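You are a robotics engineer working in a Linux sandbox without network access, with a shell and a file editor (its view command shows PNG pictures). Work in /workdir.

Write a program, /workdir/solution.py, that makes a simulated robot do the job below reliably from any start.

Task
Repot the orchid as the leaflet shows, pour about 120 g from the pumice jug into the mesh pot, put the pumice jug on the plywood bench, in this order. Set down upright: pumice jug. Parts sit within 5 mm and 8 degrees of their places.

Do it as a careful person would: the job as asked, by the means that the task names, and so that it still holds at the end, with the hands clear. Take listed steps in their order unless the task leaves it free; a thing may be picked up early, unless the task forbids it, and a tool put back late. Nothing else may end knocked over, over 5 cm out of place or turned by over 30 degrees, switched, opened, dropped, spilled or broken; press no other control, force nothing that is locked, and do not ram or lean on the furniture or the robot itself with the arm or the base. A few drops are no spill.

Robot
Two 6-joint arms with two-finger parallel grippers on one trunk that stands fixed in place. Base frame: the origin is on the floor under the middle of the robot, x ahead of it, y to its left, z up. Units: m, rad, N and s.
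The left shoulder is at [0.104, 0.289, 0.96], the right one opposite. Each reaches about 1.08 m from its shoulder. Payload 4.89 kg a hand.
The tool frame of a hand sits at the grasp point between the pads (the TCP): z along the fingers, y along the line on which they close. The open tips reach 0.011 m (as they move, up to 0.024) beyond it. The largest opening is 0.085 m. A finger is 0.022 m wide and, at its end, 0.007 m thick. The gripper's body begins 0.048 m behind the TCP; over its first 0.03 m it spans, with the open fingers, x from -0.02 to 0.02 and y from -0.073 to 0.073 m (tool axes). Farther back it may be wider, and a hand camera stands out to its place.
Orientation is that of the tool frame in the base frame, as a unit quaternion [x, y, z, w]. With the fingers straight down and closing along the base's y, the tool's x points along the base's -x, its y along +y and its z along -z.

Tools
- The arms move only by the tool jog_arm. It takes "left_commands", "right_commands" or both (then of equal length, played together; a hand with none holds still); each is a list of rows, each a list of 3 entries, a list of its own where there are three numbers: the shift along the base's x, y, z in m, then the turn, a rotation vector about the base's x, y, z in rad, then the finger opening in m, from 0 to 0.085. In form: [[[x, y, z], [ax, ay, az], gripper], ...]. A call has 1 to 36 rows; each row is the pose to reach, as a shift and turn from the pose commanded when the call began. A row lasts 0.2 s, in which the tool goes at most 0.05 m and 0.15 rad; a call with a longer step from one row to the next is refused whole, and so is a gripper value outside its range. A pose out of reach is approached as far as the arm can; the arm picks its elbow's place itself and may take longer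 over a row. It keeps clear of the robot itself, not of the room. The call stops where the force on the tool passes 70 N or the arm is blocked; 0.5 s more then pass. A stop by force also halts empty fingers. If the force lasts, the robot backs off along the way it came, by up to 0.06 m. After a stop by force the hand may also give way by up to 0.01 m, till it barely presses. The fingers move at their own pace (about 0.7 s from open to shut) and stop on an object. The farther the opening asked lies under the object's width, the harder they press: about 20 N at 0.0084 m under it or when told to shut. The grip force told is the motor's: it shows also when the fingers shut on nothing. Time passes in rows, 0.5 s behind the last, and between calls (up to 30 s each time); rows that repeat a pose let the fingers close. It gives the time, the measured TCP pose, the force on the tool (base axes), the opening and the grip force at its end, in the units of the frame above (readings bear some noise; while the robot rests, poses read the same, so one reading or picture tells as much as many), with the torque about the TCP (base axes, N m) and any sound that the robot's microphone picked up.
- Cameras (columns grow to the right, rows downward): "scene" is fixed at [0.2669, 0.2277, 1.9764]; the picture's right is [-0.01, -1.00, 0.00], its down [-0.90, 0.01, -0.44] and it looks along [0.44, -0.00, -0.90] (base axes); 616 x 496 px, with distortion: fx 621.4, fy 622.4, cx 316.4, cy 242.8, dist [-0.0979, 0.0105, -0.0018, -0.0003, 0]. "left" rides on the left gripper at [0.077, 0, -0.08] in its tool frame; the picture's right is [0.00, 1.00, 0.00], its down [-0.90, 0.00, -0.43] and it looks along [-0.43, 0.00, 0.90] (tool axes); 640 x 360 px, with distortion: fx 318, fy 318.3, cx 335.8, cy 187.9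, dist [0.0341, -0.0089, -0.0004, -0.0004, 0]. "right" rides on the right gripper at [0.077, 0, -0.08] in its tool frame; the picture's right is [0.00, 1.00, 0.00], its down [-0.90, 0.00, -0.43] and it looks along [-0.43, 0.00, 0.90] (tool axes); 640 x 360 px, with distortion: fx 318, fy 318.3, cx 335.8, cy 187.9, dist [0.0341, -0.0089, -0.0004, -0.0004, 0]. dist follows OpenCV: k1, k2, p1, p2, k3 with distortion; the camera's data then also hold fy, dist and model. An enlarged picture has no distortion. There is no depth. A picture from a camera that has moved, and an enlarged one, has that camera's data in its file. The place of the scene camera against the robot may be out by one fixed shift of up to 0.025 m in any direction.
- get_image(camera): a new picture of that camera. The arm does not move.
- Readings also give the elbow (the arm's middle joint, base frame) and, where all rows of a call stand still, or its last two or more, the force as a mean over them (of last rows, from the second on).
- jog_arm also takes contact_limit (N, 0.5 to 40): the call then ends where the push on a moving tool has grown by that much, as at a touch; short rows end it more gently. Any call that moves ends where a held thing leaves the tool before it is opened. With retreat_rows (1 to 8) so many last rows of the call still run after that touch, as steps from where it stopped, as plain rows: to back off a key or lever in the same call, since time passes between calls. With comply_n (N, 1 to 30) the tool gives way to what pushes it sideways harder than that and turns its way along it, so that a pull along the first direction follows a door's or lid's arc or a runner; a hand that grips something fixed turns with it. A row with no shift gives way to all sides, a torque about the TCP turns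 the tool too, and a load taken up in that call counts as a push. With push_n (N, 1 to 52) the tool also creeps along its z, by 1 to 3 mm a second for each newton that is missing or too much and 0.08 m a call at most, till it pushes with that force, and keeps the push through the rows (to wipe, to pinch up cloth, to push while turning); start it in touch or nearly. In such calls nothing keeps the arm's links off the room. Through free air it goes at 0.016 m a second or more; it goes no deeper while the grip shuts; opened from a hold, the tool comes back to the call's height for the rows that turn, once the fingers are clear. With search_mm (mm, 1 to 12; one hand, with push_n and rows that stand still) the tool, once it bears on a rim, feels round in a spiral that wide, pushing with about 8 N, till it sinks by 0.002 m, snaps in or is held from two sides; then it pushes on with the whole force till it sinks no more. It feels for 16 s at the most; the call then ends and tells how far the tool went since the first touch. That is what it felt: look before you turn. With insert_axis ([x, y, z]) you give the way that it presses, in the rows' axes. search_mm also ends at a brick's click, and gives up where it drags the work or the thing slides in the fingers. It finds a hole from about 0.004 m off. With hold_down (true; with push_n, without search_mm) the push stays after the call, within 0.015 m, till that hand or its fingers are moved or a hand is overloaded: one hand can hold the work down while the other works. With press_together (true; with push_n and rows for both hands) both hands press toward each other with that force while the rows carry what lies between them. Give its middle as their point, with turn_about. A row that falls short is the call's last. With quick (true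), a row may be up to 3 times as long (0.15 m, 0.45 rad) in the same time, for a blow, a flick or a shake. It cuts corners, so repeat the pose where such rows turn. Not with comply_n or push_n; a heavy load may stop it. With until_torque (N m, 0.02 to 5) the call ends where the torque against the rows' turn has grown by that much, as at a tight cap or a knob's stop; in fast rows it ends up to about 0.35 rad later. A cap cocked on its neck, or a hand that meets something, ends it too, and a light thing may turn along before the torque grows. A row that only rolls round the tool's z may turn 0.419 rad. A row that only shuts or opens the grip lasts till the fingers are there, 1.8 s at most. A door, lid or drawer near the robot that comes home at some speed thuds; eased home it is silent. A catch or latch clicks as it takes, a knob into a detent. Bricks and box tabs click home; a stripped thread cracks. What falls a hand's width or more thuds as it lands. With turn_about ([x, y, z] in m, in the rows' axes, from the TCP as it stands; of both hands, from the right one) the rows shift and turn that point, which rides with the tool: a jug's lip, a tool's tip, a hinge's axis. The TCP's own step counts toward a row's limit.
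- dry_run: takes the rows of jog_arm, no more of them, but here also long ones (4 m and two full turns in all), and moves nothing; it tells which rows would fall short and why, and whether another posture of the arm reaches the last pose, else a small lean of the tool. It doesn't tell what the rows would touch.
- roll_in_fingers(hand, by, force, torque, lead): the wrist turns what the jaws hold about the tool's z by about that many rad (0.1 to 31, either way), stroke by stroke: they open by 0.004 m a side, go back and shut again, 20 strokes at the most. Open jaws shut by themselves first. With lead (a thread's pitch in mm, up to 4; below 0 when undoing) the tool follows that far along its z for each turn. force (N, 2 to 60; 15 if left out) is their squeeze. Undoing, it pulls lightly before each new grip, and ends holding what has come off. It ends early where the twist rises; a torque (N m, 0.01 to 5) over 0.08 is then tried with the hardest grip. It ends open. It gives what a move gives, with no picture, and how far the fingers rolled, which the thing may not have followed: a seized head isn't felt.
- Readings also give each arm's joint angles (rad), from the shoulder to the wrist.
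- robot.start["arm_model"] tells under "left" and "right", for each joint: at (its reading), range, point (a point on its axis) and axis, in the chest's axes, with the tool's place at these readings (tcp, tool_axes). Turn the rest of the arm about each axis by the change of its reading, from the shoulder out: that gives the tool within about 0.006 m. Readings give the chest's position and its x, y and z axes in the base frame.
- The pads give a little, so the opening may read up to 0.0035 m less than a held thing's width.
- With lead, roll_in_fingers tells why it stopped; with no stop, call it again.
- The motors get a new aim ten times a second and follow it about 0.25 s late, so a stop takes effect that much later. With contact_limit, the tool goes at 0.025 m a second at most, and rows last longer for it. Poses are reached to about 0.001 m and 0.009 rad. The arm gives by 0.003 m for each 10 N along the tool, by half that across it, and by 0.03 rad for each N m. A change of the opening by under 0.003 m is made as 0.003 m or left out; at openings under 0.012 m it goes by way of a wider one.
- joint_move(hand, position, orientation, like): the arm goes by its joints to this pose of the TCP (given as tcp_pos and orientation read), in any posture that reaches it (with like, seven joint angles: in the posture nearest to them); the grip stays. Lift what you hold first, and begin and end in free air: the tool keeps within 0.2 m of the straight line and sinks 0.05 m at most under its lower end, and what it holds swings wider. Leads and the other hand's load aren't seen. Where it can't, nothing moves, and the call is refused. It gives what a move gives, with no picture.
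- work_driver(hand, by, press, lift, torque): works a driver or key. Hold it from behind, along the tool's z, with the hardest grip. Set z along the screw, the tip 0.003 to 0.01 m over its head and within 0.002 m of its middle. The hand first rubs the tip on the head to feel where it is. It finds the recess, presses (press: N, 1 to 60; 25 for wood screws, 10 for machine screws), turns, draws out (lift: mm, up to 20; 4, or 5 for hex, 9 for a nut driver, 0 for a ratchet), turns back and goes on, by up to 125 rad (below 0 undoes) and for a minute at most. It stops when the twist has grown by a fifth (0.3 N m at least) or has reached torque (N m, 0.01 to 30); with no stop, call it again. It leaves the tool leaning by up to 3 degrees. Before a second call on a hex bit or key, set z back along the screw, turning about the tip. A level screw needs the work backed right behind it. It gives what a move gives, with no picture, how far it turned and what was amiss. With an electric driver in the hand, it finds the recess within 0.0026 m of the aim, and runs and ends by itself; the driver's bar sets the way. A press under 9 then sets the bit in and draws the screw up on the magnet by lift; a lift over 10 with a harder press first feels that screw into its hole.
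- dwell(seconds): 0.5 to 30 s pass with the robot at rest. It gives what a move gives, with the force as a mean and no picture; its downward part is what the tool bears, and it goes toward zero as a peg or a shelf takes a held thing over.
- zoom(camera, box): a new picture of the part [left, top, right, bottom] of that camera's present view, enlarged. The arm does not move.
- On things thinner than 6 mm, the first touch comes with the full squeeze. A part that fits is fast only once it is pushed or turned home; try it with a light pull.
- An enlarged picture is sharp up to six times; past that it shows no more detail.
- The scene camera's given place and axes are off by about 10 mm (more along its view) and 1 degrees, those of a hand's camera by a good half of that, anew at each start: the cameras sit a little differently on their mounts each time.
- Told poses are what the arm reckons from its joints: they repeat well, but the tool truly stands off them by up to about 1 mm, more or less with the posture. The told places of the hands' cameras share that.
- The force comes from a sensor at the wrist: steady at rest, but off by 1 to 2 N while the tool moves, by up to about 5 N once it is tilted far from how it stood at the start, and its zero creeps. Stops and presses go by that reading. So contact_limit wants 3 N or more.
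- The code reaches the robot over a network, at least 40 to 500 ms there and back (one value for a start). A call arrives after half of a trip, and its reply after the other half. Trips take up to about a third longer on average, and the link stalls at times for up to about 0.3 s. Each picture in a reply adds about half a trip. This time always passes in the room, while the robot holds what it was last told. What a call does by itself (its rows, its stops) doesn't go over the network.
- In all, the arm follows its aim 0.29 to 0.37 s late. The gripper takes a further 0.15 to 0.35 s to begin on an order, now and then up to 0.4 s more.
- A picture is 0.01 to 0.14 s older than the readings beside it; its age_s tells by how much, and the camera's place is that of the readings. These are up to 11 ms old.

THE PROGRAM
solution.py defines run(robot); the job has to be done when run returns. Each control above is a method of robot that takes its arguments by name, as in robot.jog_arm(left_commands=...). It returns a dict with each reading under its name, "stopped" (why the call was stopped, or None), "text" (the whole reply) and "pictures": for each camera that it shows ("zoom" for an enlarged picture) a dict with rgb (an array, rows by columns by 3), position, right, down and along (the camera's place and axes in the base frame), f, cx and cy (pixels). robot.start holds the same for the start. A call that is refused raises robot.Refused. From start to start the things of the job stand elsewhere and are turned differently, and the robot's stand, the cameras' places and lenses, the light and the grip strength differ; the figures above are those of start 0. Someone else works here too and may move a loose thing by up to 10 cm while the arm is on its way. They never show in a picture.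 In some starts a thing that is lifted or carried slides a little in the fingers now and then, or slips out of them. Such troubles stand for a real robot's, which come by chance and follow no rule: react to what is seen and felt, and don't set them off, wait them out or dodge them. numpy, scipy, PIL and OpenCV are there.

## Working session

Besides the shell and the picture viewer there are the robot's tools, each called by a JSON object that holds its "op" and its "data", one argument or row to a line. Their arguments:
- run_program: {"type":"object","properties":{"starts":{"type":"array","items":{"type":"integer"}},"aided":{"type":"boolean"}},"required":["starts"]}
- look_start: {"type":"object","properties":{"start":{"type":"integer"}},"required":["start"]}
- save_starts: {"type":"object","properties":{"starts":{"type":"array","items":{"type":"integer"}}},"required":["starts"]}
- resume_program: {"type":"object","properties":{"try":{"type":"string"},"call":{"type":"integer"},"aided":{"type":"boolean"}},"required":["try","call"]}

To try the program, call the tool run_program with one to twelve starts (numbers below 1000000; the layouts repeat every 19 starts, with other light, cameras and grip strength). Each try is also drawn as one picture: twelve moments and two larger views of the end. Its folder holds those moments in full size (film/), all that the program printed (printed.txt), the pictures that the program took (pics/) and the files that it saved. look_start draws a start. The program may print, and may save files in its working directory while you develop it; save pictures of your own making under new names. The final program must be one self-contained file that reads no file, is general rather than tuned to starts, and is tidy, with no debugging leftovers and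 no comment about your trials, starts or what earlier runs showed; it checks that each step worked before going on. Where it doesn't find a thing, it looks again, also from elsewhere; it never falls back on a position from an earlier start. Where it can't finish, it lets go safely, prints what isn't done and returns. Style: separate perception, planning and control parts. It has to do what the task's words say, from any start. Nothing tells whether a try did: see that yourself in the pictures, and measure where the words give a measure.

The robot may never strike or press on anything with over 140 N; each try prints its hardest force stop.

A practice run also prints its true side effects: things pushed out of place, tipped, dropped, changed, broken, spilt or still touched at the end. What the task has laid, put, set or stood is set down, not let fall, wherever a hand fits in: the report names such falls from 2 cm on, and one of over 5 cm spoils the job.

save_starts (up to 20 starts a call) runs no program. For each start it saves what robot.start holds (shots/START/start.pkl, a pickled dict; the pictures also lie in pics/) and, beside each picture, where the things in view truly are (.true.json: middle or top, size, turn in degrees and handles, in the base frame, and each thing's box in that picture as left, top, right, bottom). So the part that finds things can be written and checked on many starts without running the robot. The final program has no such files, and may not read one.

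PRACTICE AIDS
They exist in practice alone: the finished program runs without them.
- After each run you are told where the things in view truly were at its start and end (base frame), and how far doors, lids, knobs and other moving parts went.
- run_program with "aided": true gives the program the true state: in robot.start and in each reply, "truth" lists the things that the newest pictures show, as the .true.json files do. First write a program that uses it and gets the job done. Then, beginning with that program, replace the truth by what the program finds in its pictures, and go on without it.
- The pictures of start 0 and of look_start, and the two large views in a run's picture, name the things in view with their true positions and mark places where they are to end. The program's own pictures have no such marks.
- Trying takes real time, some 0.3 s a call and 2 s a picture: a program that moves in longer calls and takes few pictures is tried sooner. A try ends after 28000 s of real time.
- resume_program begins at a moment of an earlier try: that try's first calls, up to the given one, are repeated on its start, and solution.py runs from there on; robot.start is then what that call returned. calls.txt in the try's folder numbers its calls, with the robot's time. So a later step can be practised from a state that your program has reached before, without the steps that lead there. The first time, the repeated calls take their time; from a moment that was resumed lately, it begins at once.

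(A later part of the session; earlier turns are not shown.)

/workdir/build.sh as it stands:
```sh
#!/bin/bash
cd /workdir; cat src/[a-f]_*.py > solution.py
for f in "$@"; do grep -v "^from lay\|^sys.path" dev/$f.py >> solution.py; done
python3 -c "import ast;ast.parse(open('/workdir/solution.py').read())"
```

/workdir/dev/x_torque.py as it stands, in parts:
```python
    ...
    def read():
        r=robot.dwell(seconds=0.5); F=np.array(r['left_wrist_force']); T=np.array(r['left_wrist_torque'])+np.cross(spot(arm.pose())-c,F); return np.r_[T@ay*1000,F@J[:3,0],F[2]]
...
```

```bash
cd /workdir && ./build.sh && awk 'length>120' solution.py; cp solution.py dev/final_d.txt; wc solution.py; python -c "import ast;ast.parse(open('solution.py').read())"; grep -n "open(\|imwrite\|truth\|pickle\|trace" solution.py | head; diff dev/final_c.txt solution.py
```

```text
  1975  12540 102552 solution.py
581:    def trace(self, strokes, reach):
651:def misses(view, strokes, traced):
652:    """How far the strokes lie from the edges that were traced for them, in units of the noise."""
653:    pixels, across, found = traced
671:    errors = lambda change: np.concatenate(list(map(misses, views, strokes(change), traces)))
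678:        traces = [view.trace(shape, reach) for view, shape in zip(views, strokes(change))]
1245c1245,1246
<     stages = [(45, 0), (60, 0), (80, 0), (80, ROCK), (STEEPEST, ROCK), (STEEPEST, 0), (STEEPEST, -ROCK), (80, -ROCK)]
---
>     sweep = [(STEEPEST, rock) for rock in np.linspace(ROCK, -ROCK, 9)]
>     stages = [(45, 0), (60, 0), (80, 0), (80, ROCK), *sweep, (80, -ROCK)]
1249a1251,1259
> def rocking(space, pot, tilt, roll, held):
>     """The jug rocked once, as far as the arm reaches and the hand clears the leaves; None if that is too little."""
>     tools = np.array([tipped(pot, tilt, roll + rock) for rock in ROCKING]) @ inv(held)
>     blocked = ROCKING[(space.clearances(tools, 0.012)[0] < 0) | np.isinf(space.strain(tools[:, None]))]
>     low, high = (blocked[blocked <= 0] + 10).max(initial=-ROCK), (blocked[blocked >= 0] - 10).min(initial=ROCK)
>     jugs = np.array([tipped(pot, tilt, roll + rock) for rock in ROCKING.clip(low, high)])
>     return jugs if high - low > 1.2 * ROCK and np.isfinite(space.strain(jugs @ inv(held))) else None
> 
> 
1613a1624,1629
>     def check_pot(self):
>         """Looks whether the orchid and the mesh pot have kept their places."""
>         seen = self.measure(ORCHID) or self.measure(ORCHID, aside=-40)
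>         if not seen or max(self.misfit(ORCHID), self.misfit(MESH)) > 1.3:
>             raise Failed("the orchid is not seen in its place")
> 
1880,1881c1896,1897
<                 rocking = [tipped(pot, tilt, roll + rock) for rock in ROCKING]
<                 self.firm &= np.isfinite(space.strain(np.array(rocking) @ inv(self.held)))
---
>                 jugs = rocking(space, pot, tilt, roll, self.held)
>                 self.firm &= jugs is not None
1886,1887c1902,1903
<                     self.move_jug([way[3], rocking[0]])
<                 self.move_jug(rocking, 8.3)
---
>                     self.move_jug([way[3], jugs[0]])
>                 self.move_jug(jugs, 8.3)
1939c1955,1956
<         steps += [("pouring the pumice", self.pouring.pour), ("setting the jug down", self.pouring.put_jug_down)]
---
>         steps += [("pouring the pumice", self.pouring.pour), ("setting the jug down", self.pouring.put_jug_down),
>                   ("making sure that the orchid has stayed in place", self.bench.check_pot)]
```

{"op": "run_program", "data": {
  "starts": [363,364,365,366,367,368,369,370,371,372],
  "aided": false
}}

```text
start 363: the program ran to its end; ended at 1057 s after 346 calls; force stops 0; side effects: none; picture: runs/106_start363/film.png
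truly, at the start (base frame, m): pot riser middle [0.613, 0.027, 0.75], turned -88.0 degrees; mesh pot middle [0.849, -0.107, 0.793], turned -166.0 degrees; air cone middle [0.916, 0.288, 0.764], turned 63.0 degrees; potbound orchid middle [0.735, 0.388, 0.869], turned -103.0 degrees; green cane middle [0.638, 0.349, 0.846], turned -90.0 degrees; water level gauge middle [0.635, 0.301, 0.791], turned -90.0 degrees; yellow name tag middle [0.636, 0.251, 0.791], turned -90.0 degrees; pumice jug middle [0.636, -0.101, 0.803], turned 180.0 degrees; plywood bench top [0.86, -0.179, 0.74], turned -90.0 degrees; green riser middle [0.65, -0.306, 0.807], turned -90.0 degrees; red riser middle [0.65, -0.254, 0.784], turned -90.0 degrees; blue riser middle [0.65, -0.358, 0.799], turned -90.0 degrees
truly, at the end (base frame, m): mesh pot middle [0.78, 0.161, 0.821], turned -90.0 degrees; potbound orchid middle [0.783, 0.166, 0.902], turned -94.0 degrees; green cane middle [0.827, 0.162, 0.932], turned -82.0 degrees; water level gauge middle [0.758, 0.121, 0.877], turned -92.0 degrees; yellow name tag middle [0.757, 0.205, 0.887], turned -152.0 degrees; pumice jug middle [0.61, -0.091, 0.803], turned 158.0 degrees; plywood bench top [0.86, -0.179, 0.74], turned -90.0 degrees; blue riser middle [0.65, -0.358, 0.799], turned -90.0 degrees; yellow riser middle [0.65, -0.41, 0.792], turned -90.0 degrees; green riser middle [0.65, -0.306, 0.807], turned -90.0 degrees; pressure gauge middle [0.65, -0.462, 0.771], turned -90.0 degrees; red riser middle [0.65, -0.254, 0.784], turned -90.0 degrees
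While pouring the pumice: the arm did not get through (stopped in row 7 (left hand): the held thing left the tool; the commanded pose is now the measured one).
Done; about 119 g were poured.

start 364: the program ran to its end; ended at 1353 s after 431 calls; force stops 0; side effects: none; picture: runs/106_start364/film.png
truly, at the start (base frame, m): pot riser middle [0.538, 0.013, 0.75], turned 180.0 degrees; mesh pot middle [0.756, -0.029, 0.793], turned 69.0 degrees; air cone middle [0.593, 0.475, 0.764], turned -160.0 degrees; potbound orchid middle [0.728, 0.379, 0.869], turned -61.0 degrees; green cane middle [0.588, 0.348, 0.846], turned -90.0 degrees; water level gauge middle [0.585, 0.301, 0.791], turned -90.0 degrees; yellow name tag middle [0.586, 0.251, 0.791], turned -90.0 degrees; pumice jug middle [0.578, -0.152, 0.803], turned 20.0 degrees; plywood bench top [0.81, -0.179, 0.74], turned -90.0 degrees; green riser middle [0.6, -0.306, 0.807], turned -90.0 degrees; red riser middle [0.6, -0.254, 0.784], turned -90.0 degrees; blue riser middle [0.6, -0.358, 0.799], turned -90.0 degrees; yellow riser middle [0.6, -0.41, 0.792], turned -90.0 degrees; yellow mist nozzle middle [0.73, -0.244, 0.755], turned -90.0 degrees; outgrown clear pot middle [0.73, 0.375, 0.776], turned -61.0 degrees; glazed cover pot middle [0.73, 0.161, 0.798], turned -90.0 degrees
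truly, at the end (base frame, m): pot riser middle [0.73, 0.161, 0.758], turned -150.0 degrees; mesh pot middle [0.729, 0.16, 0.821], turned -91.0 degrees; potbound orchid middle [0.733, 0.163, 0.902], turned -95.0 degrees; green cane middle [0.779, 0.157, 0.932], turned -105.0 degrees; water level gauge middle [0.708, 0.12, 0.877], turned -91.0 degrees; yellow name tag middle [0.708, 0.201, 0.887], turned -153.0 degrees; pumice jug middle [0.536, -0.089, 0.803], turned 145.0 degrees; plywood bench top [0.81, -0.179, 0.74], turned -90.0 degrees; blue riser middle [0.6, -0.358, 0.799], turned -90.0 degrees; yellow riser middle [0.6, -0.41, 0.792], turned -90.0 degrees; green riser middle [0.6, -0.306, 0.807], turned -90.0 degrees; pressure gauge middle [0.6, -0.462, 0.771], turned -90.0 degrees; red riser middle [0.6, -0.254, 0.784], turned -90.0 degrees
While placing the riser: the arm did not get through (stopped in row 6 (left hand): the held thing left the tool; the commanded pose is now the measured one).
While placing the name tag: the name tag is not in the hand.
While pouring the pumice: the arm did not get through (stopped in row 7 (left hand): the held thing left the tool; the commanded pose is now the measured one).
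Done; about 124 g were poured.

start 365: the program ran to its end; ended at 987 s after 298 calls; force stops 0; side effects: none; picture: runs/106_start365/film.png
truly, at the start (base frame, m): pot riser middle [0.561, 0.068, 0.75], turned 163.0 degrees; mesh pot middle [0.761, 0.061, 0.793], turned -107.0 degrees; air cone middle [0.6, 0.194, 0.764], turned -157.0 degrees; potbound orchid middle [0.767, 0.494, 0.869], turned -96.0 degrees; green cane middle [0.588, 0.448, 0.846], turned -90.0 degrees; water level gauge middle [0.585, 0.401, 0.791], turned -90.0 degrees; yellow name tag middle [0.586, 0.351, 0.791], turned -90.0 degrees; pumice jug middle [0.575, -0.068, 0.803], turned 173.0 degrees; plywood bench top [0.81, -0.079, 0.74], turned -90.0 degrees; green riser middle [0.6, -0.206, 0.807], turned -90.0 degrees; red riser middle [0.6, -0.154, 0.784], turned -90.0 degrees; blue riser middle [0.6, -0.258, 0.799], turned -90.0 degrees
truly, at the end (base frame, m): pot riser middle [0.73, 0.261, 0.758], turned 150.0 degrees; mesh pot middle [0.729, 0.261, 0.821], turned -90.0 degrees; potbound orchid middle [0.732, 0.265, 0.902], turned -91.0 degrees; green cane middle [0.778, 0.263, 0.932], turned -96.0 degrees; water level gauge middle [0.708, 0.221, 0.877], turned -89.0 degrees; yellow name tag middle [0.707, 0.302, 0.887], turned -152.0 degrees; pumice jug middle [0.591, -0.026, 0.803], turned 160.0 degrees; plywood bench top [0.81, -0.079, 0.74], turned -90.0 degrees; yellow riser middle [0.6, -0.31, 0.792], turned -90.0 degrees; pressure gauge middle [0.6, -0.362, 0.771], turned -90.0 degrees; blue riser middle [0.6, -0.258, 0.799], turned -90.0 degrees; nozzle strainer middle [0.6, -0.484, 0.759], turned -90.0 degrees; green riser middle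 [0.6, -0.206, 0.807], turned -90.0 degrees
Done; about 117 g were poured.

start 366: the program ran to its end; ended at 1145 s after 334 calls; force stops 0; side effects: none; picture: runs/106_start366/film.png
truly, at the start (base frame, m): pot riser middle [0.55, -0.034, 0.75], turned 100.0 degrees; mesh pot middle [0.784, -0.007, 0.793], turned -177.0 degrees; air cone middle [0.647, 0.148, 0.764], turned -56.0 degrees; potbound orchid middle [0.736, 0.34, 0.869], turned -72.0 degrees; green cane middle [0.638, 0.349, 0.846], turned -90.0 degrees; water level gauge middle [0.635, 0.301, 0.791], turned -90.0 degrees; yellow name tag middle [0.636, 0.251, 0.791], turned -90.0 degrees; pumice jug middle [0.735, -0.147, 0.803], turned 6.0 degrees; plywood bench top [0.86, -0.179, 0.74], turned -90.0 degrees; red riser middle [0.65, -0.254, 0.784], turned -90.0 degrees; green riser middle [0.65, -0.306, 0.807], turned -90.0 degrees; blue riser middle [0.65, -0.358, 0.799], turned -90.0 degrees
truly, at the end (base frame, m): pot riser middle [0.78, 0.162, 0.758], turned 90.0 degrees; mesh pot middle [0.78, 0.162, 0.821], turned -90.0 degrees; potbound orchid middle [0.781, 0.166, 0.902], turned -91.0 degrees; green cane middle [0.825, 0.16, 0.932], turned -90.0 degrees; water level gauge middle [0.759, 0.122, 0.877], turned -100.0 degrees; yellow name tag middle [0.758, 0.203, 0.887], turned -152.0 degrees; pumice jug middle [0.614, -0.088, 0.803], turned 148.0 degrees; plywood bench top [0.86, -0.179, 0.74], turned -90.0 degrees; blue riser middle [0.65, -0.358, 0.799], turned -90.0 degrees; yellow riser middle [0.65, -0.41, 0.792], turned -90.0 degrees; green riser middle [0.65, -0.306, 0.807], turned -90.0 degrees; pressure gauge middle [0.65, -0.462, 0.771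], turned -90.0 degrees; red riser middle [0.65, -0.254, 0.784], turned -90.0 degrees
While pouring the pumice: there is no way to move the pumice jug.
Done; about 117 g were poured.

start 367: the program ran to its end; ended at 1034 s after 317 calls; force stops 0; side effects: none; picture: runs/106_start367/film.png
truly, at the start (base frame, m): pot riser middle [0.664, 0.198, 0.75], turned 101.0 degrees; mesh pot middle [0.931, -0.049, 0.793], turned -73.0 degrees; air cone middle [0.701, 0.414, 0.764], turned -64.0 degrees; potbound orchid middle [0.902, 0.394, 0.869], turned -125.0 degrees; green cane middle [0.738, 0.349, 0.846], turned -90.0 degrees; water level gauge middle [0.735, 0.301, 0.791], turned -90.0 degrees; yellow name tag middle [0.736, 0.251, 0.791], turned -90.0 degrees; pumice jug middle [0.769, -0.057, 0.803], turned -123.0 degrees; plywood bench top [0.96, -0.179, 0.74], turned -90.0 degrees; red riser middle [0.75, -0.254, 0.784], turned -90.0 degrees; green riser middle [0.75, -0.306, 0.807], turned -90.0 degrees
truly, at the end (base frame, m): pot riser middle [0.88, 0.161, 0.758], turned 90.0 degrees; mesh pot middle [0.88, 0.161, 0.821], turned -90.0 degrees; potbound orchid middle [0.882, 0.166, 0.902], turned -90.0 degrees; green cane middle [0.93, 0.162, 0.932], turned -82.0 degrees; water level gauge middle [0.859, 0.121, 0.877], turned -89.0 degrees; yellow name tag middle [0.858, 0.202, 0.887], turned -152.0 degrees; pumice jug middle [0.684, -0.154, 0.803], turned 175.0 degrees; plywood bench top [0.96, -0.179, 0.74], turned -90.0 degrees; blue riser middle [0.75, -0.358, 0.799], turned -90.0 degrees; yellow riser middle [0.75, -0.41, 0.792], turned -90.0 degrees; green riser middle [0.75, -0.306, 0.807], turned -90.0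 degrees; pressure gauge middle [0.75, -0.462, 0.771], turned -90.0 degrees
Done; about 117 g were poured.

start 368: the program ran to its end; ended at 1220 s after 356 calls; force stops 0; side effects: none; picture: runs/106_start368/film.png
truly, at the start (base frame, m): pot riser middle [0.528, 0.074, 0.75], turned -95.0 degrees; mesh pot middle [0.685, -0.109, 0.793], turned -75.0 degrees; air cone middle [0.626, 0.027, 0.764], turned -89.0 degrees; potbound orchid middle [0.733, 0.372, 0.869], turned -122.0 degrees; green cane middle [0.538, 0.349, 0.846], turned -90.0 degrees; water level gauge middle [0.535, 0.301, 0.791], turned -90.0 degrees; yellow name tag middle [0.536, 0.251, 0.791], turned -90.0 degrees; pumice jug middle [0.454, -0.132, 0.803], turned -119.0 degrees; green riser middle [0.55, -0.306, 0.807], turned -90.0 degrees; red riser middle [0.55, -0.254, 0.784], turned -90.0 degrees; blue riser middle [0.55, -0.358, 0.799], turned -90.0 degrees; yellow mist nozzle middle [0.68, -0.244, 0.755], turned -90.0 degrees; green mist nozzle middle [0.68, -0.299, 0.755], turned -90.0 degrees
truly, at the end (base frame, m): pot riser middle [0.679, 0.16, 0.758], turned -90.0 degrees; mesh pot middle [0.68, 0.161, 0.821], turned -89.0 degrees; air cone middle [0.681, 0.161, 0.796], turned -94.0 degrees; potbound orchid middle [0.682, 0.165, 0.902], turned -90.0 degrees; green cane middle [0.728, 0.162, 0.932], turned -89.0 degrees; water level gauge middle [0.659, 0.12, 0.877], turned -99.0 degrees; yellow name tag middle [0.657, 0.202, 0.887], turned -151.0 degrees; pumice jug middle [0.498, -0.116, 0.803], turned 128.0 degrees; plywood bench top [0.76, -0.179, 0.74], turned -90.0 degrees; blue riser middle [0.55, -0.358, 0.799], turned -90.0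 degrees; yellow riser middle [0.55, -0.41, 0.792], turned -90.0 degrees; green riser middle [0.55, -0.306, 0.807], turned -90.0 degrees; pressure gauge middle [0.55, -0.462, 0.771], turned -90.0 degrees; red riser middle [0.55, -0.254, 0.784], turned -90.0 degrees; glazed cover pot middle [0.68, 0.161, 0.798], turned -90.0 degrees
While placing the riser: the fingers met something on their way to the riser.
While placing the mesh pot: the arm did not get through (stopped in row 7 (left hand): the held thing left the tool; the commanded pose is now the measured one).
Done; about 116 g were poured.

start 369: the program ran to its end; ended at 1191 s after 351 calls; force stops 0; side effects: none; picture: runs/106_start369/film.png
truly, at the start (base frame, m): pot riser middle [0.501, 0.01, 0.75], turned -35.0 degrees; mesh pot middle [0.708, -0.065, 0.793], turned 175.0 degrees; air cone middle [0.483, 0.226, 0.764], turned -15.0 degrees; potbound orchid middle [0.763, 0.454, 0.869], turned -80.0 degrees; green cane middle [0.538, 0.399, 0.846], turned -90.0 degrees; water level gauge middle [0.535, 0.351, 0.791], turned -90.0 degrees; yellow name tag middle [0.536, 0.301, 0.791], turned -90.0 degrees; pumice jug middle [0.694, 0.069, 0.803], turned -1.0 degrees; plywood bench top [0.76, -0.129, 0.74], turned -90.0 degrees; glazed cover pot middle [0.68, 0.211, 0.798], turned -90.0 degrees; red riser middle [0.55, -0.204, 0.784], turned -90.0 degrees; green riser middle [0.55, -0.256, 0.807], turned -90.0 degrees; blue riser middle [0.55, -0.308, 0.799], turned -90.0 degrees; outgrown clear pot middle [0.764, 0.45, 0.776], turned -80.0 degrees
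truly, at the end (base frame, m): pot riser middle [0.679, 0.213, 0.758], turned -30.0 degrees; mesh pot middle [0.68, 0.212, 0.821], turned -90.0 degrees; potbound orchid middle [0.682, 0.213, 0.902], turned -92.0 degrees; green cane middle [0.726, 0.211, 0.932], turned -83.0 degrees; water level gauge middle [0.658, 0.171, 0.877], turned -90.0 degrees; yellow name tag middle [0.658, 0.253, 0.887], turned -152.0 degrees; pumice jug middle [0.5, -0.095, 0.803], turned 132.0 degrees; plywood bench top [0.76, -0.129, 0.74], turned -90.0 degrees; yellow riser middle [0.55, -0.36, 0.792], turned -90.0 degrees; blue riser middle [0.55, -0.308, 0.799], turned -90.0 degrees; pressure gauge middle [0.55, -0.412, 0.771], turned -90.0 degrees; green riser middle [0.55, -0.256, 0.807], turned -90.0 degrees; glazed cover pot middle [0.68, 0.211, 0.798], turned -90.0 degrees
Done; about 116 g were poured.

start 370: the program ran to its end; ended at 1032 s after 302 calls; force stops 0; side effects: none; picture: runs/106_start370/film.png
truly, at the start (base frame, m): pot riser middle [0.504, 0.096, 0.75], turned -126.0 degrees; mesh pot middle [0.7, -0.133, 0.793], turned 71.0 degrees; air cone middle [0.461, 0.234, 0.764], turned 88.0 degrees; potbound orchid middle [0.724, 0.372, 0.869], turned -97.0 degrees; green cane middle [0.538, 0.348, 0.846], turned -90.0 degrees; water level gauge middle [0.535, 0.301, 0.791], turned -90.0 degrees; yellow name tag middle [0.536, 0.251, 0.791], turned -90.0 degrees; pumice jug middle [0.511, -0.156, 0.803], turned 167.0 degrees; plywood bench top [0.76, -0.179, 0.74], turned -90.0 degrees
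truly, at the end (base frame, m): pot riser middle [0.679, 0.162, 0.758], turned -150.0 degrees; mesh pot middle [0.68, 0.161, 0.821], turned -90.0 degrees; potbound orchid middle [0.682, 0.163, 0.902], turned -90.0 degrees; green cane middle [0.729, 0.16, 0.932], turned -82.0 degrees; water level gauge middle [0.658, 0.12, 0.877], turned -91.0 degrees; yellow name tag middle [0.658, 0.202, 0.887], turned -152.0 degrees; pumice jug middle [0.499, -0.118, 0.803], turned 129.0 degrees; plywood bench top [0.76, -0.179, 0.74], turned -90.0 degrees; blue riser middle [0.55, -0.358, 0.799], turned -90.0 degrees; green riser middle [0.55, -0.306, 0.807], turned -90.0 degrees; red riser middle [0.55, -0.254, 0.784], turned -90.0 degrees; glazed cover pot middle [0.68, 0.161, 0.798], turned -90.0 degrees
Done; about 117 g were poured.

start 371: the program ran to its end; ended at 1107 s after 371 calls; force stops 0; side effects: none; picture: runs/106_start371/film.png
truly, at the start (base frame, m): pot riser middle [0.616, 0.078, 0.75], turned -89.0 degrees; mesh pot middle [0.823, 0.034, 0.793], turned 90.0 degrees; air cone middle [0.548, 0.402, 0.764], turned -74.0 degrees; potbound orchid middle [0.716, 0.42, 0.869], turned -73.0 degrees; green cane middle [0.638, 0.398, 0.846], turned -90.0 degrees; water level gauge middle [0.635, 0.351, 0.791], turned -90.0 degrees; yellow name tag middle [0.636, 0.301, 0.791], turned -90.0 degrees; pumice jug middle [0.627, -0.059, 0.803], turned 73.0 degrees; plywood bench top [0.86, -0.129, 0.74], turned -90.0 degrees
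truly, at the end (base frame, m): pot riser middle [0.779, 0.211, 0.758], turned -90.0 degrees; mesh pot middle [0.779, 0.211, 0.821], turned -90.0 degrees; potbound orchid middle [0.781, 0.215, 0.902], turned -91.0 degrees; green cane middle [0.828, 0.21, 0.932], turned -92.0 degrees; water level gauge middle [0.757, 0.171, 0.877], turned -77.0 degrees; yellow name tag middle [0.758, 0.253, 0.887], turned -152.0 degrees; pumice jug middle [0.593, -0.098, 0.803], turned 135.0 degrees; plywood bench top [0.86, -0.129, 0.74], turned -90.0 degrees; yellow riser middle [0.65, -0.36, 0.792], turned -90.0 degrees; blue riser middle [0.65, -0.308, 0.799], turned -90.0 degrees; pressure gauge middle [0.65, -0.412, 0.771], turned -90.0 degrees; green riser middle [0.65, -0.256, 0.807], turned -90.0 degrees; nozzle strainer middle [0.65, -0.489, 0.759], turned -90.0 degrees
Done; about 124 g were poured.

start 372: the program ran to its end; ended at 1001 s after 322 calls; force stops 0; side effects: none; picture: runs/106_start372/film.png
truly, at the start (base frame, m): pot riser middle [0.649, -0.005, 0.75], turned 52.0 degrees; mesh pot middle [0.802, 0.0, 0.793], turned -4.0 degrees; air cone middle [0.617, 0.156, 0.764], turned 55.0 degrees; potbound orchid middle [0.736, 0.392, 0.869], turned -122.0 degrees; green cane middle [0.638, 0.349, 0.846], turned -90.0 degrees; water level gauge middle [0.635, 0.301, 0.791], turned -90.0 degrees; yellow name tag middle [0.636, 0.251, 0.791], turned -90.0 degrees; pumice jug middle [0.618, -0.142, 0.803], turned 177.0 degrees; plywood bench top [0.86, -0.179, 0.74], turned -90.0 degrees
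truly, at the end (base frame, m): pot riser middle [0.78, 0.162, 0.758], turned 29.0 degrees; mesh pot middle [0.781, 0.163, 0.821], turned -90.0 degrees; potbound orchid middle [0.784, 0.166, 0.902], turned -89.0 degrees; green cane middle [0.831, 0.161, 0.932], turned -95.0 degrees; water level gauge middle [0.761, 0.122, 0.877], turned -89.0 degrees; yellow name tag middle [0.759, 0.203, 0.887], turned -152.0 degrees; pumice jug middle [0.614, -0.09, 0.803], turned 158.0 degrees; plywood bench top [0.86, -0.179, 0.74], turned -90.0 degrees; blue riser middle [0.65, -0.358, 0.799], turned -90.0 degrees; yellow riser middle [0.65, -0.41, 0.792], turned -90.0 degrees; green riser middle [0.65, -0.306, 0.807], turned -90.0 degrees; pressure gauge middle [0.65, -0.462, 0.771], turned -90.0 degrees; red riser middle [0.65, -0.254, 0.784], turned -90.0 degrees
Done; about 121 g were poured.
```

```bash
cd /workdir && cmp solution.py dev/final_d.txt && python - <<'E'
import numpy as np
D={363:((.86,-.179),None,(.78,.161,-90),(.783,.166,-94),(.827,.162),(.758,.121),(.757,.205,-152)),
364:((.81,-.179),(.73,.161,-150),(.729,.16,-91),(.733,.163,-95),(.779,.157),(.708,.12),(.708,.201,-153)),
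365:((.81,-.079),(.73,.261,150),(.729,.261,-90),(.732,.265,-91),(.778,.263),(.708,.221),(.707,.302,-152)),
366:((.86,-.179),(.78,.162,90),(.78,.162,-90),(.781,.166,-91),(.825,.16),(.759,.122),(.758,.203,-152)),
367:((.96,-.179),(.88,.161,90),(.88,.161,-90),(.882,.166,-90),(.93,.162),(.859,.121),(.858,.202,-152)),
368:((.76,-.179),(.679,.16,-90),(.68,.161,-89),(.682,.165,-90),(.728,.162),(.659,.12),(.657,.202,-151)),
369:((.76,-.129),(.679,.213,-30),(.68,.212,-90),(.682,.213,-92),(.726,.211),(.658,.171),(.658,.253,-152)),
370:((.76,-.179),(.679,.162,-150),(.68,.161,-90),(.682,.163,-90),(.729,.16),(.658,.12),(.658,.202,-152)),
371:((.86,-.129),(.779,.211,-90),(.779,.211,-90),(.781,.215,-91),(.828,.21),(.757,.171),(.758,.253,-152)),
372:((.86,-.179),(.78,.162,29),(.781,.163,-90),(.784,.166,-89),(.831,.161),(.761,.122),(.759,.203,-152))}
off=[(0,0),(0,0),(0,.0043),(.047,0),(-.0211,-.0397),(-.0225,.0424)]
print("riser mesh orchid cane gauge tag (mm)")
for s,v in D.items():
    C=np.array(v[0])+(-.08,.34)
    print(s,[None if p is None else round(1e3*np.hypot(*(np.array(p[:2])-C-o)),1) for p,o in zip(v[1:],off)])
E
ls runs/106_start364 runs/106_start364/film; cat runs/106_start364/printed.txt
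```

```text
riser mesh orchid cane gauge tag (mm)
363 [None, np.float64(0.0), np.float64(3.1), np.float64(1.0), np.float64(0.9), np.float64(1.7)]
364 [np.float64(0.0), np.float64(1.4), np.float64(3.8), np.float64(4.5), np.float64(1.6), np.float64(2.5)]
365 [np.float64(0.0), np.float64(1.0), np.float64(2.0), np.float64(2.2), np.float64(0.9), np.float64(1.5)]
366 [np.float64(1.0), np.float64(1.0), np.float64(1.2), np.float64(2.2), np.float64(0.7), np.float64(0.6)]
367 [np.float64(0.0), np.float64(0.0), np.float64(2.1), np.float64(3.2), np.float64(0.3), np.float64(1.5)]
368 [np.float64(1.4), np.float64(0.0), np.float64(2.0), np.float64(1.4), np.float64(1.3), np.float64(1.5)]
369 [np.float64(2.2), np.float64(1.0), np.float64(3.0), np.float64(1.0), np.float64(0.9), np.float64(0.6)]
370 [np.float64(1.4), np.float64(0.0), np.float64(3.0), np.float64(2.2), np.float64(1.6), np.float64(1.5)]
371 [np.float64(1.0), np.float64(1.0), np.float64(1.0), np.float64(1.4), np.float64(1.9), np.float64(0.6)]
372 [np.float64(1.0), np.float64(2.2), np.float64(4.1), np.float64(4.0), np.float64(2.2), np.float64(1.6)]
runs/106_start364:
calls.txt
film
film.png
pics
printed.txt
solution.py

runs/106_start364/film:
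00_0s.png
01_35s.png
02_117s.png
03_166s.png
04_238s.png
05_311s.png
06_439s.png
07_558s.png
08_781s.png
09_973s.png
10_1274s.png
11_1353s.png
While placing the riser: the arm did not get through (stopped in row 6 (left hand): the held thing left the tool; the commanded pose is now the measured one).
While placing the name tag: the name tag is not in the hand.
While pouring the pumice: the arm did not get through (stopped in row 7 (left hand): the held thing left the tool; the commanded pose is now the measured one).
Done; about 124 g were poured.
```

View /workdir/runs/106_start364/film.png

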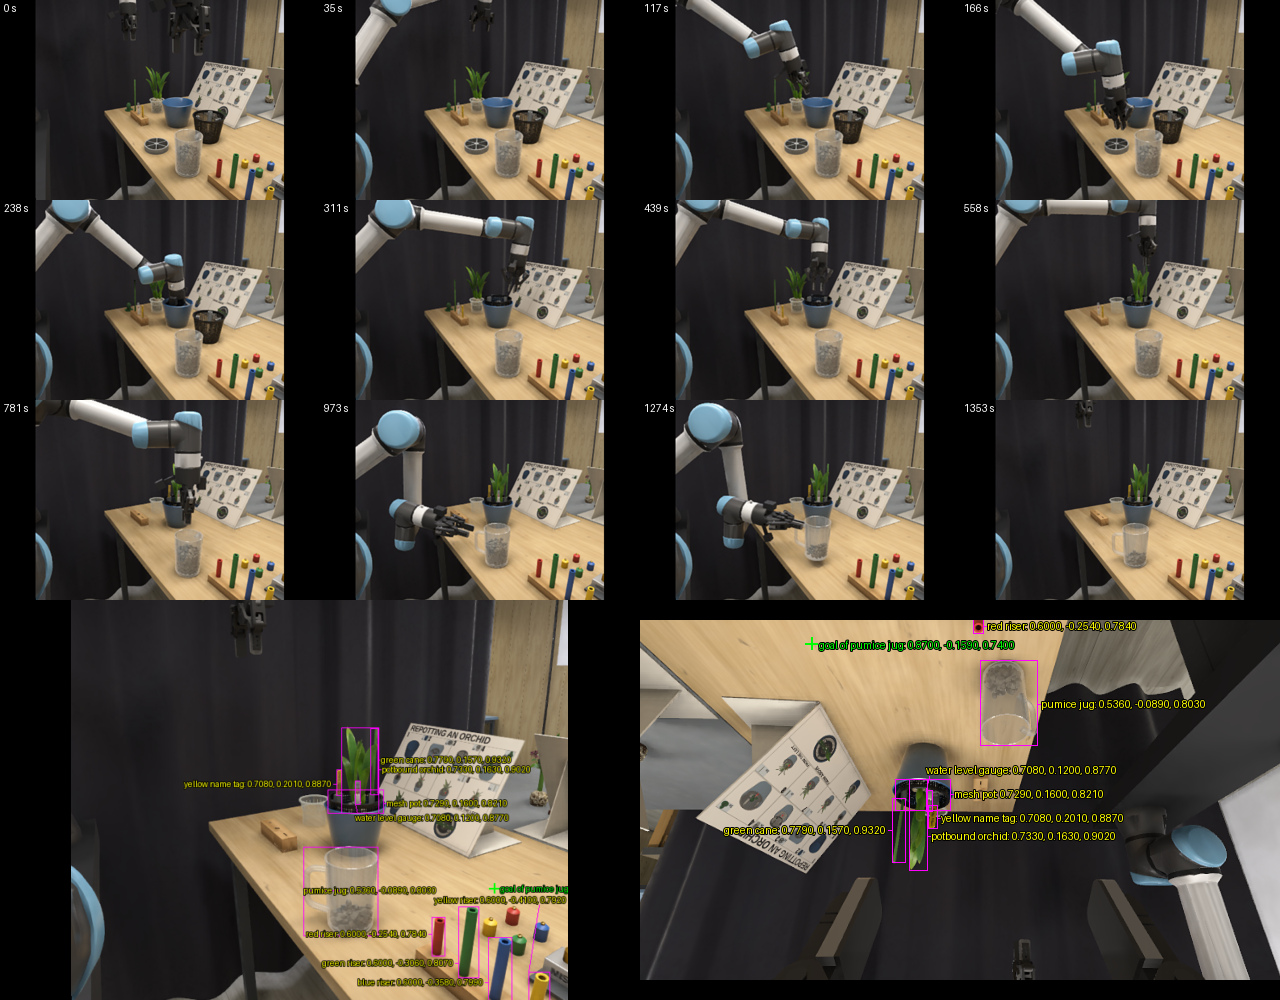

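View /workdir/runs/106_start363/film.png

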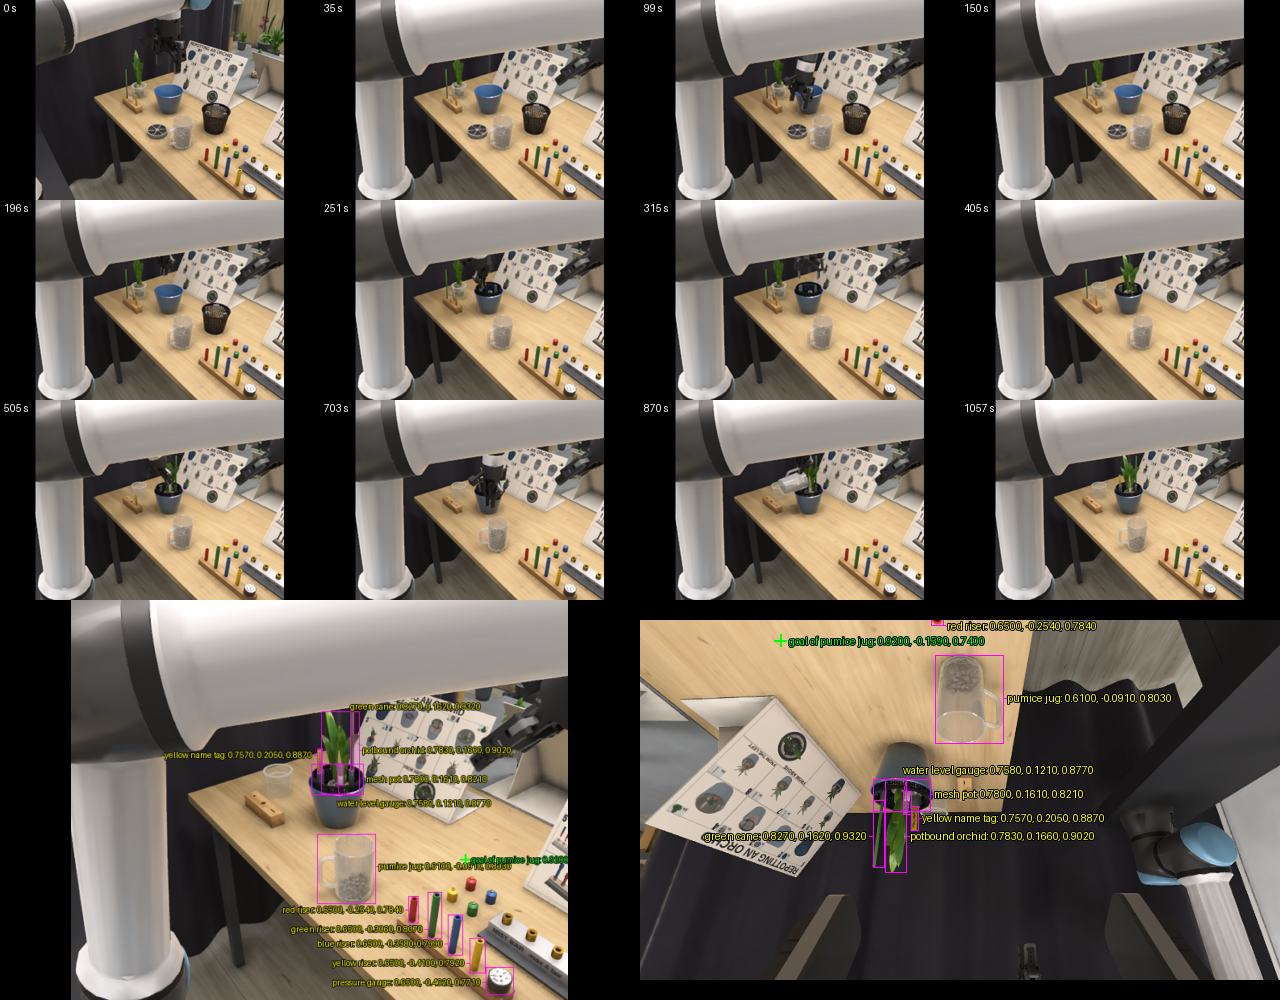

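View /workdir/runs/106_start368/film.png

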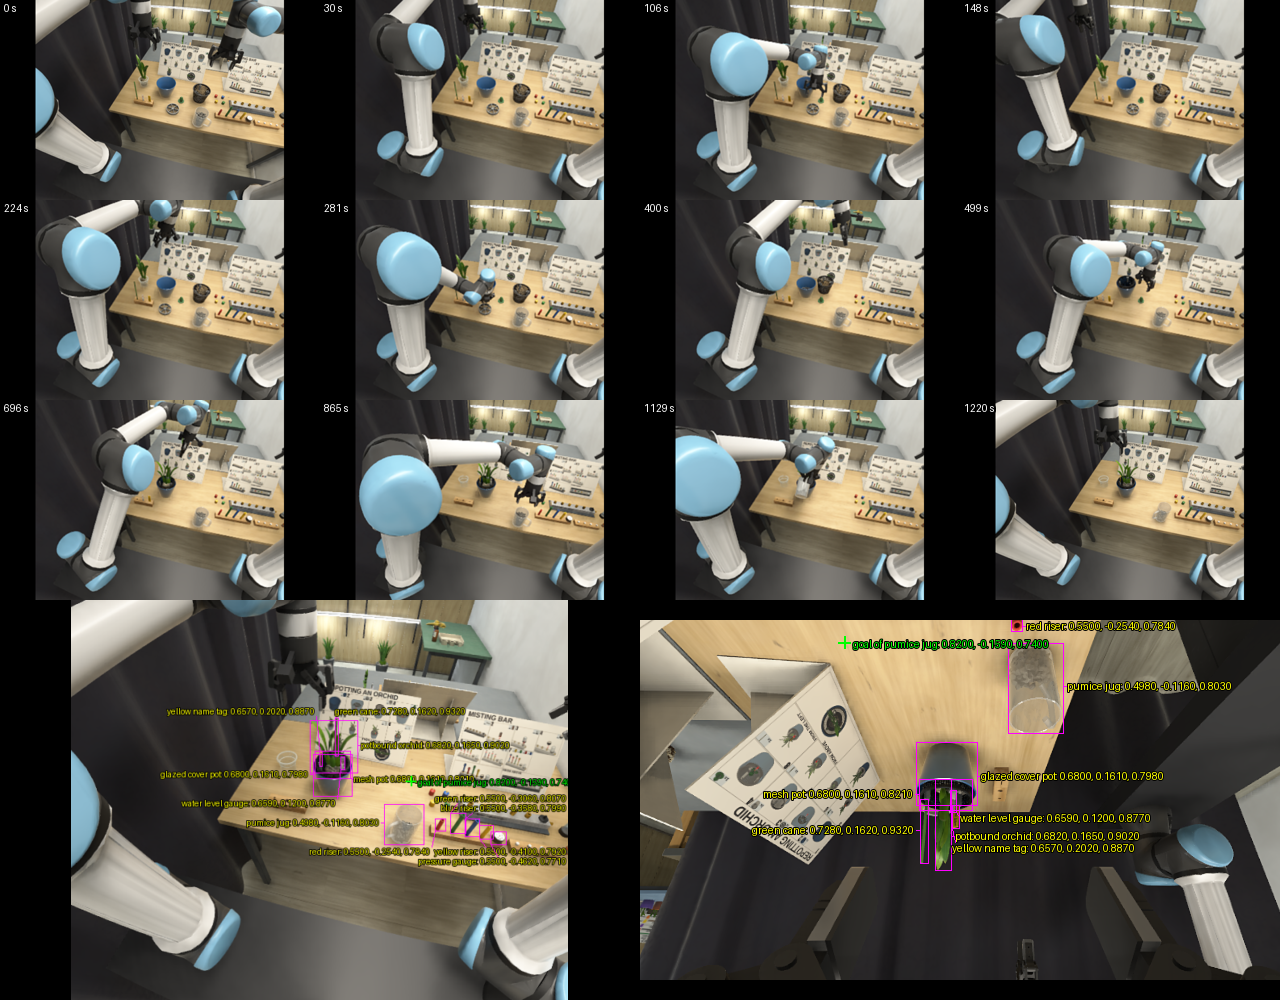

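```bash
cd /workdir && for s in 363 364 368; do echo "== $s"; grep -n -i "left the tool\|thud\|stopped" runs/106_start$s/calls.txt | cut -c1-220 | head -20; done; head -c 1200 runs/106_start364/calls.txt; echo; awk '$0!=""' runs/106_start364/calls.txt | sed -n 215,275p | cut -c1-160
```

```text
== 363
== 364
== 368
1 5.1 s jog_arm
2 6.9 s jog_arm
3 9.1 s jog_arm
4 9.2 s get_image
5 15.1 s jog_arm
6 15.3 s get_image
7 19.3 s jog_arm
8 19.5 s get_image
9 27.6 s jog_arm
10 30.9 s jog_arm
11 31.1 s get_image
12 35.4 s jog_arm
13 35.5 s get_image
14 39.8 s jog_arm
15 40.0 s get_image
16 78.0 s jog_arm
17 83.8 s jog_arm
18 84.0 s get_image
19 86.8 s jog_arm
20 87.0 s get_image
21 93.9 s jog_arm
22 94.1 s zoom
23 99.8 s jog_arm
24 100.0 s zoom
25 105.6 s jog_arm
26 105.8 s zoom
27 109.9 s jog_arm
28 110.0 s zoom
29 116.6 s jog_arm
30 116.7 s zoom
31 122.4 s jog_arm
32 122.6 s zoom
33 137.2 s jog_arm
34 138.9 s jog_arm
35 142.1 s jog_arm
36 142.3 s zoom
37 145.5 s jog_arm
38 145.7 s zoom
39 145.9 s zoom
40 151.7 s jog_arm
41 151.8 s zoom
42 155.9 s jog_arm
43 156.1 s zoom
44 166.1 s jog_arm
45 169.0 s jog_arm
46 169.2 s zoom
47 173.0 s jog_arm
48 174.9 s jog_arm
49 177.3 s jog_arm
50 179.2 s jog_arm
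51 181.0 s jog_arm
52 184.2 s jog_arm
53 192.4 s jog_arm
54 195.7 s jog_arm
55 198.1 s jog_arm
56 198.3 s zoom
57 202.3 s jog_arm
58 202.5 s zoom
59 212.6 s jog_arm
60 215.6 s jog_arm
61 215.7 s zoom
62 219.5 s jog_arm
63 221.5 s jog_arm
64 223.8 s jog_arm
65 228.3 s jog_arm
66 228.5 s zoom
67 235.5 s jog
215 721.0 s jog_arm
216 721.1 s zoom
217 724.9 s jog_arm
218 726.6 s jog_arm
219 729.0 s jog_arm
220 735.0 s jog_arm
221 743.0 s jog_arm
222 744.8 s jog_arm
223 747.5 s jog_arm
224 749.5 s jog_arm
225 751.9 s jog_arm
226 755.5 s jog_arm
227 757.9 s jog_arm
228 758.1 s zoom
229 763.4 s jog_arm
230 763.6 s zoom
231 771.5 s jog_arm
232 771.6 s zoom
233 781.0 s jog_arm
234 781.1 s zoom
235 784.9 s jog_arm
236 786.9 s jog_arm
237 789.3 s jog_arm
238 796.3 s jog_arm
239 798.6 s jog_arm
240 801.0 s jog_arm
241 802.8 s jog_arm
242 805.1 s jog_arm
243 811.5 s jog_arm
244 813.6 s jog_arm
245 813.8 s zoom
246 822.4 s jog_arm
247 822.6 s zoom
248 826.4 s jog_arm
249 828.3 s jog_arm
250 830.7 s jog_arm
251 833.0 s jog_arm
252 833.1 s zoom
253 835.7 s jog_arm
254 840.4 s jog_arm
255 841.8 s jog_arm
256 842.0 s zoom
257 843.8 s jog_arm
258 844.0 s zoom
259 845.4 s jog_arm
260 845.6 s zoom
261 850.4 s jog_arm
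262 853.3 s jog_arm
263 855.4 s jog_arm
264 858.2 s jog_arm
265 864.1 s jog_arm
266 866.3 s jog_arm
267 866.4 s zoom
268 871.4 s jog_arm
269 871.6 s zoom
270 877.0 s jog_arm
271 877.2 s get_image
272 883.1 s jog_arm
273 883.2 s get_image
274 887.3 s jog_arm
275 887.5 s get_image
```

```bash
cd /workdir && sed -n 1,40p solution.py; grep -n "#" solution.py | cut -c1-170 | head -120; grep -n -i "trial\|start [0-9]\|earlier run\|debug\|todo\|print(" solution.py; python -m pyflakes solution.py 2>&1 | head; sed -n 1925,1975p solution.py
```

```text
"""Repot an orchid and top it up with pumice.

The left arm does the work; the right one lends its camera. Poses are 4x4 matrices in the base
frame, lengths are metres and angles degrees. A thing's frame lies in the middle of its foot.
The file has five parts: geometry and the kit, perception, planning, control, and the job.
"""
from collections import Counter
from contextlib import suppress
from dataclasses import dataclass, replace
from functools import cached_property, lru_cache, partial
from itertools import islice, product

import cv2
import numpy as np
from scipy.ndimage import map_coordinates
from scipy.optimize import least_squares
from scipy.spatial import ConvexHull, cKDTree
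from scipy.spatial.transform import Rotation

# ======================================================================================
# Geometry
# ======================================================================================

X, Y, Z = np.eye(3)
DOWN = np.diag([-1.0, 1.0, -1.0, 1.0])
norm = np.linalg.norm
inv = np.linalg.inv


class Failed(Exception):
    """A step did not work out; the message says what was seen or felt."""


def toward(yaw):
    return np.array([np.cos(np.radians(yaw)), np.sin(np.radians(yaw)), 0.0])


def bearing(vector):
    return np.degrees(np.arctan2(vector[1], vector[0]))

20:# ======================================================================================
21:# Geometry
22:# ======================================================================================
146:# ======================================================================================
147:# The kit: shapes of its parts, where they belong and how they can be held
148:# ======================================================================================
152:MESH_FACETS = 360 / 14 * np.array([2, 3, 6, 7, 8, 11, 12])     # flats of its wall that are clear of its tubes
156:GRAMS_TO_POUR, GRAMS_A_METRE = 120, 2470       # the latter: pumice in the jug, by its level
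166:    tool: np.ndarray      # the tool in the thing's frame
167:    back: np.ndarray      # from there to where the open hand is clear of the thing
177:    period: int = 360           # it is the same after a turn by this much
178:    opening: float = 0.0        # fingers on the way in
179:    squeeze: float = 0.0        # opening asked for when gripping
180:    release: float = 0.0        # fingers on the way out
181:    held: tuple = (0.0, 0.0)    # range of the opening read with the thing in the hand
182:    lift: float = 0.03          # way up that frees it where it first stands
183:    entry: float = 0.03         # way down into its place
184:    early: float = 0.018        # a touch within this height over its place counts as resting there
185:    leans: tuple = ((0, 0),)    # how far it may lean at the foot and the top of those ways
186:    foot: float = 0.0           # height of its foot over the bench where it first stands
187:    slack: float = np.inf       # least slide in the fingers that the hand's camera can tell
188:    aim: float = 0.9            # share of the tolerance within which it is set, as long as that succeeds
189:    flat: bool = False          # it lies so flat that the fingers feel for the bench before they shut
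324:# Further ways to handle things that have fallen over.
338:# The leaflet's steps: each part, what it goes into, and its place in the frame of that.
348:# ======================================================================================
349:# Perception
350:# ======================================================================================
355:    marks: tuple                  # rows of a colour, whether it shows there (1 or -1), and points
356:    sides: tuple = ()             # further marks, which move when the thing is turned
357:    edges: np.ndarray = None      # sharp edges, as dashes
358:    shaft: tuple = ()             # a round body: radius and height at its lower and upper end
359:    wobble: float = 0.0           # how far it may lean where it stands
360:    hidden: float = -1.0          # height up to which it stands in a hole
361:    enough: float = 0.55          # support with which it counts as seen
362:    lettered: tuple = ()          # heights between which a rod bears print, which tells its top
436:# Things that have fallen over: the tilt at which they come to rest, and their looks then.
896:# ======================================================================================
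897:# Planning
898:# ======================================================================================
903:ARM_RADII = np.repeat([0.05, 0.059, 0.044], [7, 3, 7])      # the wrist, the forearm's thick end, and its tube
904:ROOMY = 0.008         # the outlines kept for tall things stand off the things by about this much
905:OVERHANG = 0.07       # how far the arm may reach beyond the bench's side
983:        self.arm, self.bench, self.give = arm, bench, give      # the latter: how far things may be brushed
1056:            load = load if room.min() > 0 else load[room > 0.02]        # where it touches already, it may brush
1109:    held: np.ndarray      # the thing in the tool frame
1316:# ======================================================================================
1317:# Control
1318:# ======================================================================================
1353:                    self.aim = self.pose()      # otherwise the arm has only given way, and its aim stands
1390:# ======================================================================================
1391:# The job
1392:# ======================================================================================
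1394:# The right hand keeps out of the way, with its camera looking across the bench.
1396:# Once it comes near, to measure that camera by the cover pot, and the left hand makes room.
1399:# To look down into the jug, that camera goes here, counted from the jug's foot.
1401:# Until the bench has been seen, everything under this level and beyond this side counts as solid.
1403:# The middle of the space in front of the arm that is searched, at the usual height of a bench.
1408:# From out here the camera looks down along the leaflet, and sees the room in front of it.
1410:# Views for measuring the camera's mount: what to look at, heading, slant and spin.
1413:# Views for measuring a thing: distance, and the heading and slant of each.
1418:# How much of the margin round things is given up, in turn, where there is no way otherwise.
1420:# Places tried in turn where a thing does not go in, along and across the camera's view.
1431:        self.homes, self.lost = {}, {}      # where things were first taken, and where they left the hand
1563:        enough = looks.enough if upright else max(looks.enough, 0.72)       # an odd pose wants better proof
1595:        if part in SEATS and part in self.lost:         # it may have dropped into its place
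1642:        self.plan = None            # the transfer under way while the hand holds a thing
1643:        self.tried = []             # the grips that have been tried since the last one that held
1644:        self.jostled = False        # whether a thing has met the mesh pot on its way in, and may have pushed it
1723:        step = 0.0015 if part in RODS else 0.005        # a rod that meets a rim is easily pushed out of the fingers
1806:        mesh = replace(MESH, aim=0.8) if self.bench.in_pot(ORCHID) else MESH     # planted, it is harder to set
1816:        self.taken, self.firm = None, False     # the transfer as the jug was taken, and whether that grip holds
1817:        self.levels, self.stirred = [], True    # the levels read, and whether the last one is out of date
1963:            except (Failed, ValueError) as failure:         # the latter: a picture with nothing in it to measure
1964:                print(f"While {name}: {failure}.")
1975:    print("Not done: " + ", ".join(undone) if undone else f"Done; about {job.pouring.poured():.0f} g were poured.")
python3.13: No module named pyflakes
            self.hand.put()
        self.bench.look(JUG)


class Job:
    """The steps of the task, in their order."""

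    def __init__(self, robot):
        self.arm, self.watcher = Arm(robot, "left"), Arm(robot, "right")
        self.bench = Bench(self.arm)
        self.hand = Hand(self.arm, self.bench)
        self.pouring = Pouring(self.hand, self.watcher)

    def get_set(self):
        self.watcher.follow([WATCHING])
        self.arm.follow(OVERVIEW[:1])

    def withdraw(self):
        """Takes the hand away from the things; where it is hemmed in, it first backs out along its fingers."""
        for back in (0, 0.04, 0.04):
            with suppress(Failed):
                if back:
                    self.arm.feel([self.arm.aim @ at(-back * Z)])
                return self.bench.reach(OVERVIEW)

    def run(self):
        """Does the steps in order, each again after a mishap, and gives those that are not done."""
        steps = [("raising the hands", self.get_set), ("finding the things", self.bench.survey),
                 ("getting a second view", self.pouring.align_watcher)]
        steps += [(f"placing the {part.name}", partial(self.hand.install, part)) for part in SEATS]
        steps += [("pouring the pumice", self.pouring.pour), ("setting the jug down", self.pouring.put_jug_down),
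                  ("making sure that the orchid has stayed in place", self.bench.check_pot)]
        mishaps = 0
        while steps and mishaps < 6:
            name, step = steps[0]
            try:
                step()
                steps, mishaps = steps[1:], 0
            except (Failed, ValueError) as failure:         # the latter: a picture with nothing in it to measure
                print(f"While {name}: {failure}.")
                mishaps += 1
                with suppress(Failed):
                    self.hand.free()
        self.withdraw()
        return [name for name, _ in steps]


def run(robot):
    job = Job(robot)
    undone = job.run()
    print("Not done: " + ", ".join(undone) if undone else f"Done; about {job.pouring.poured():.0f} g were poured.")
```

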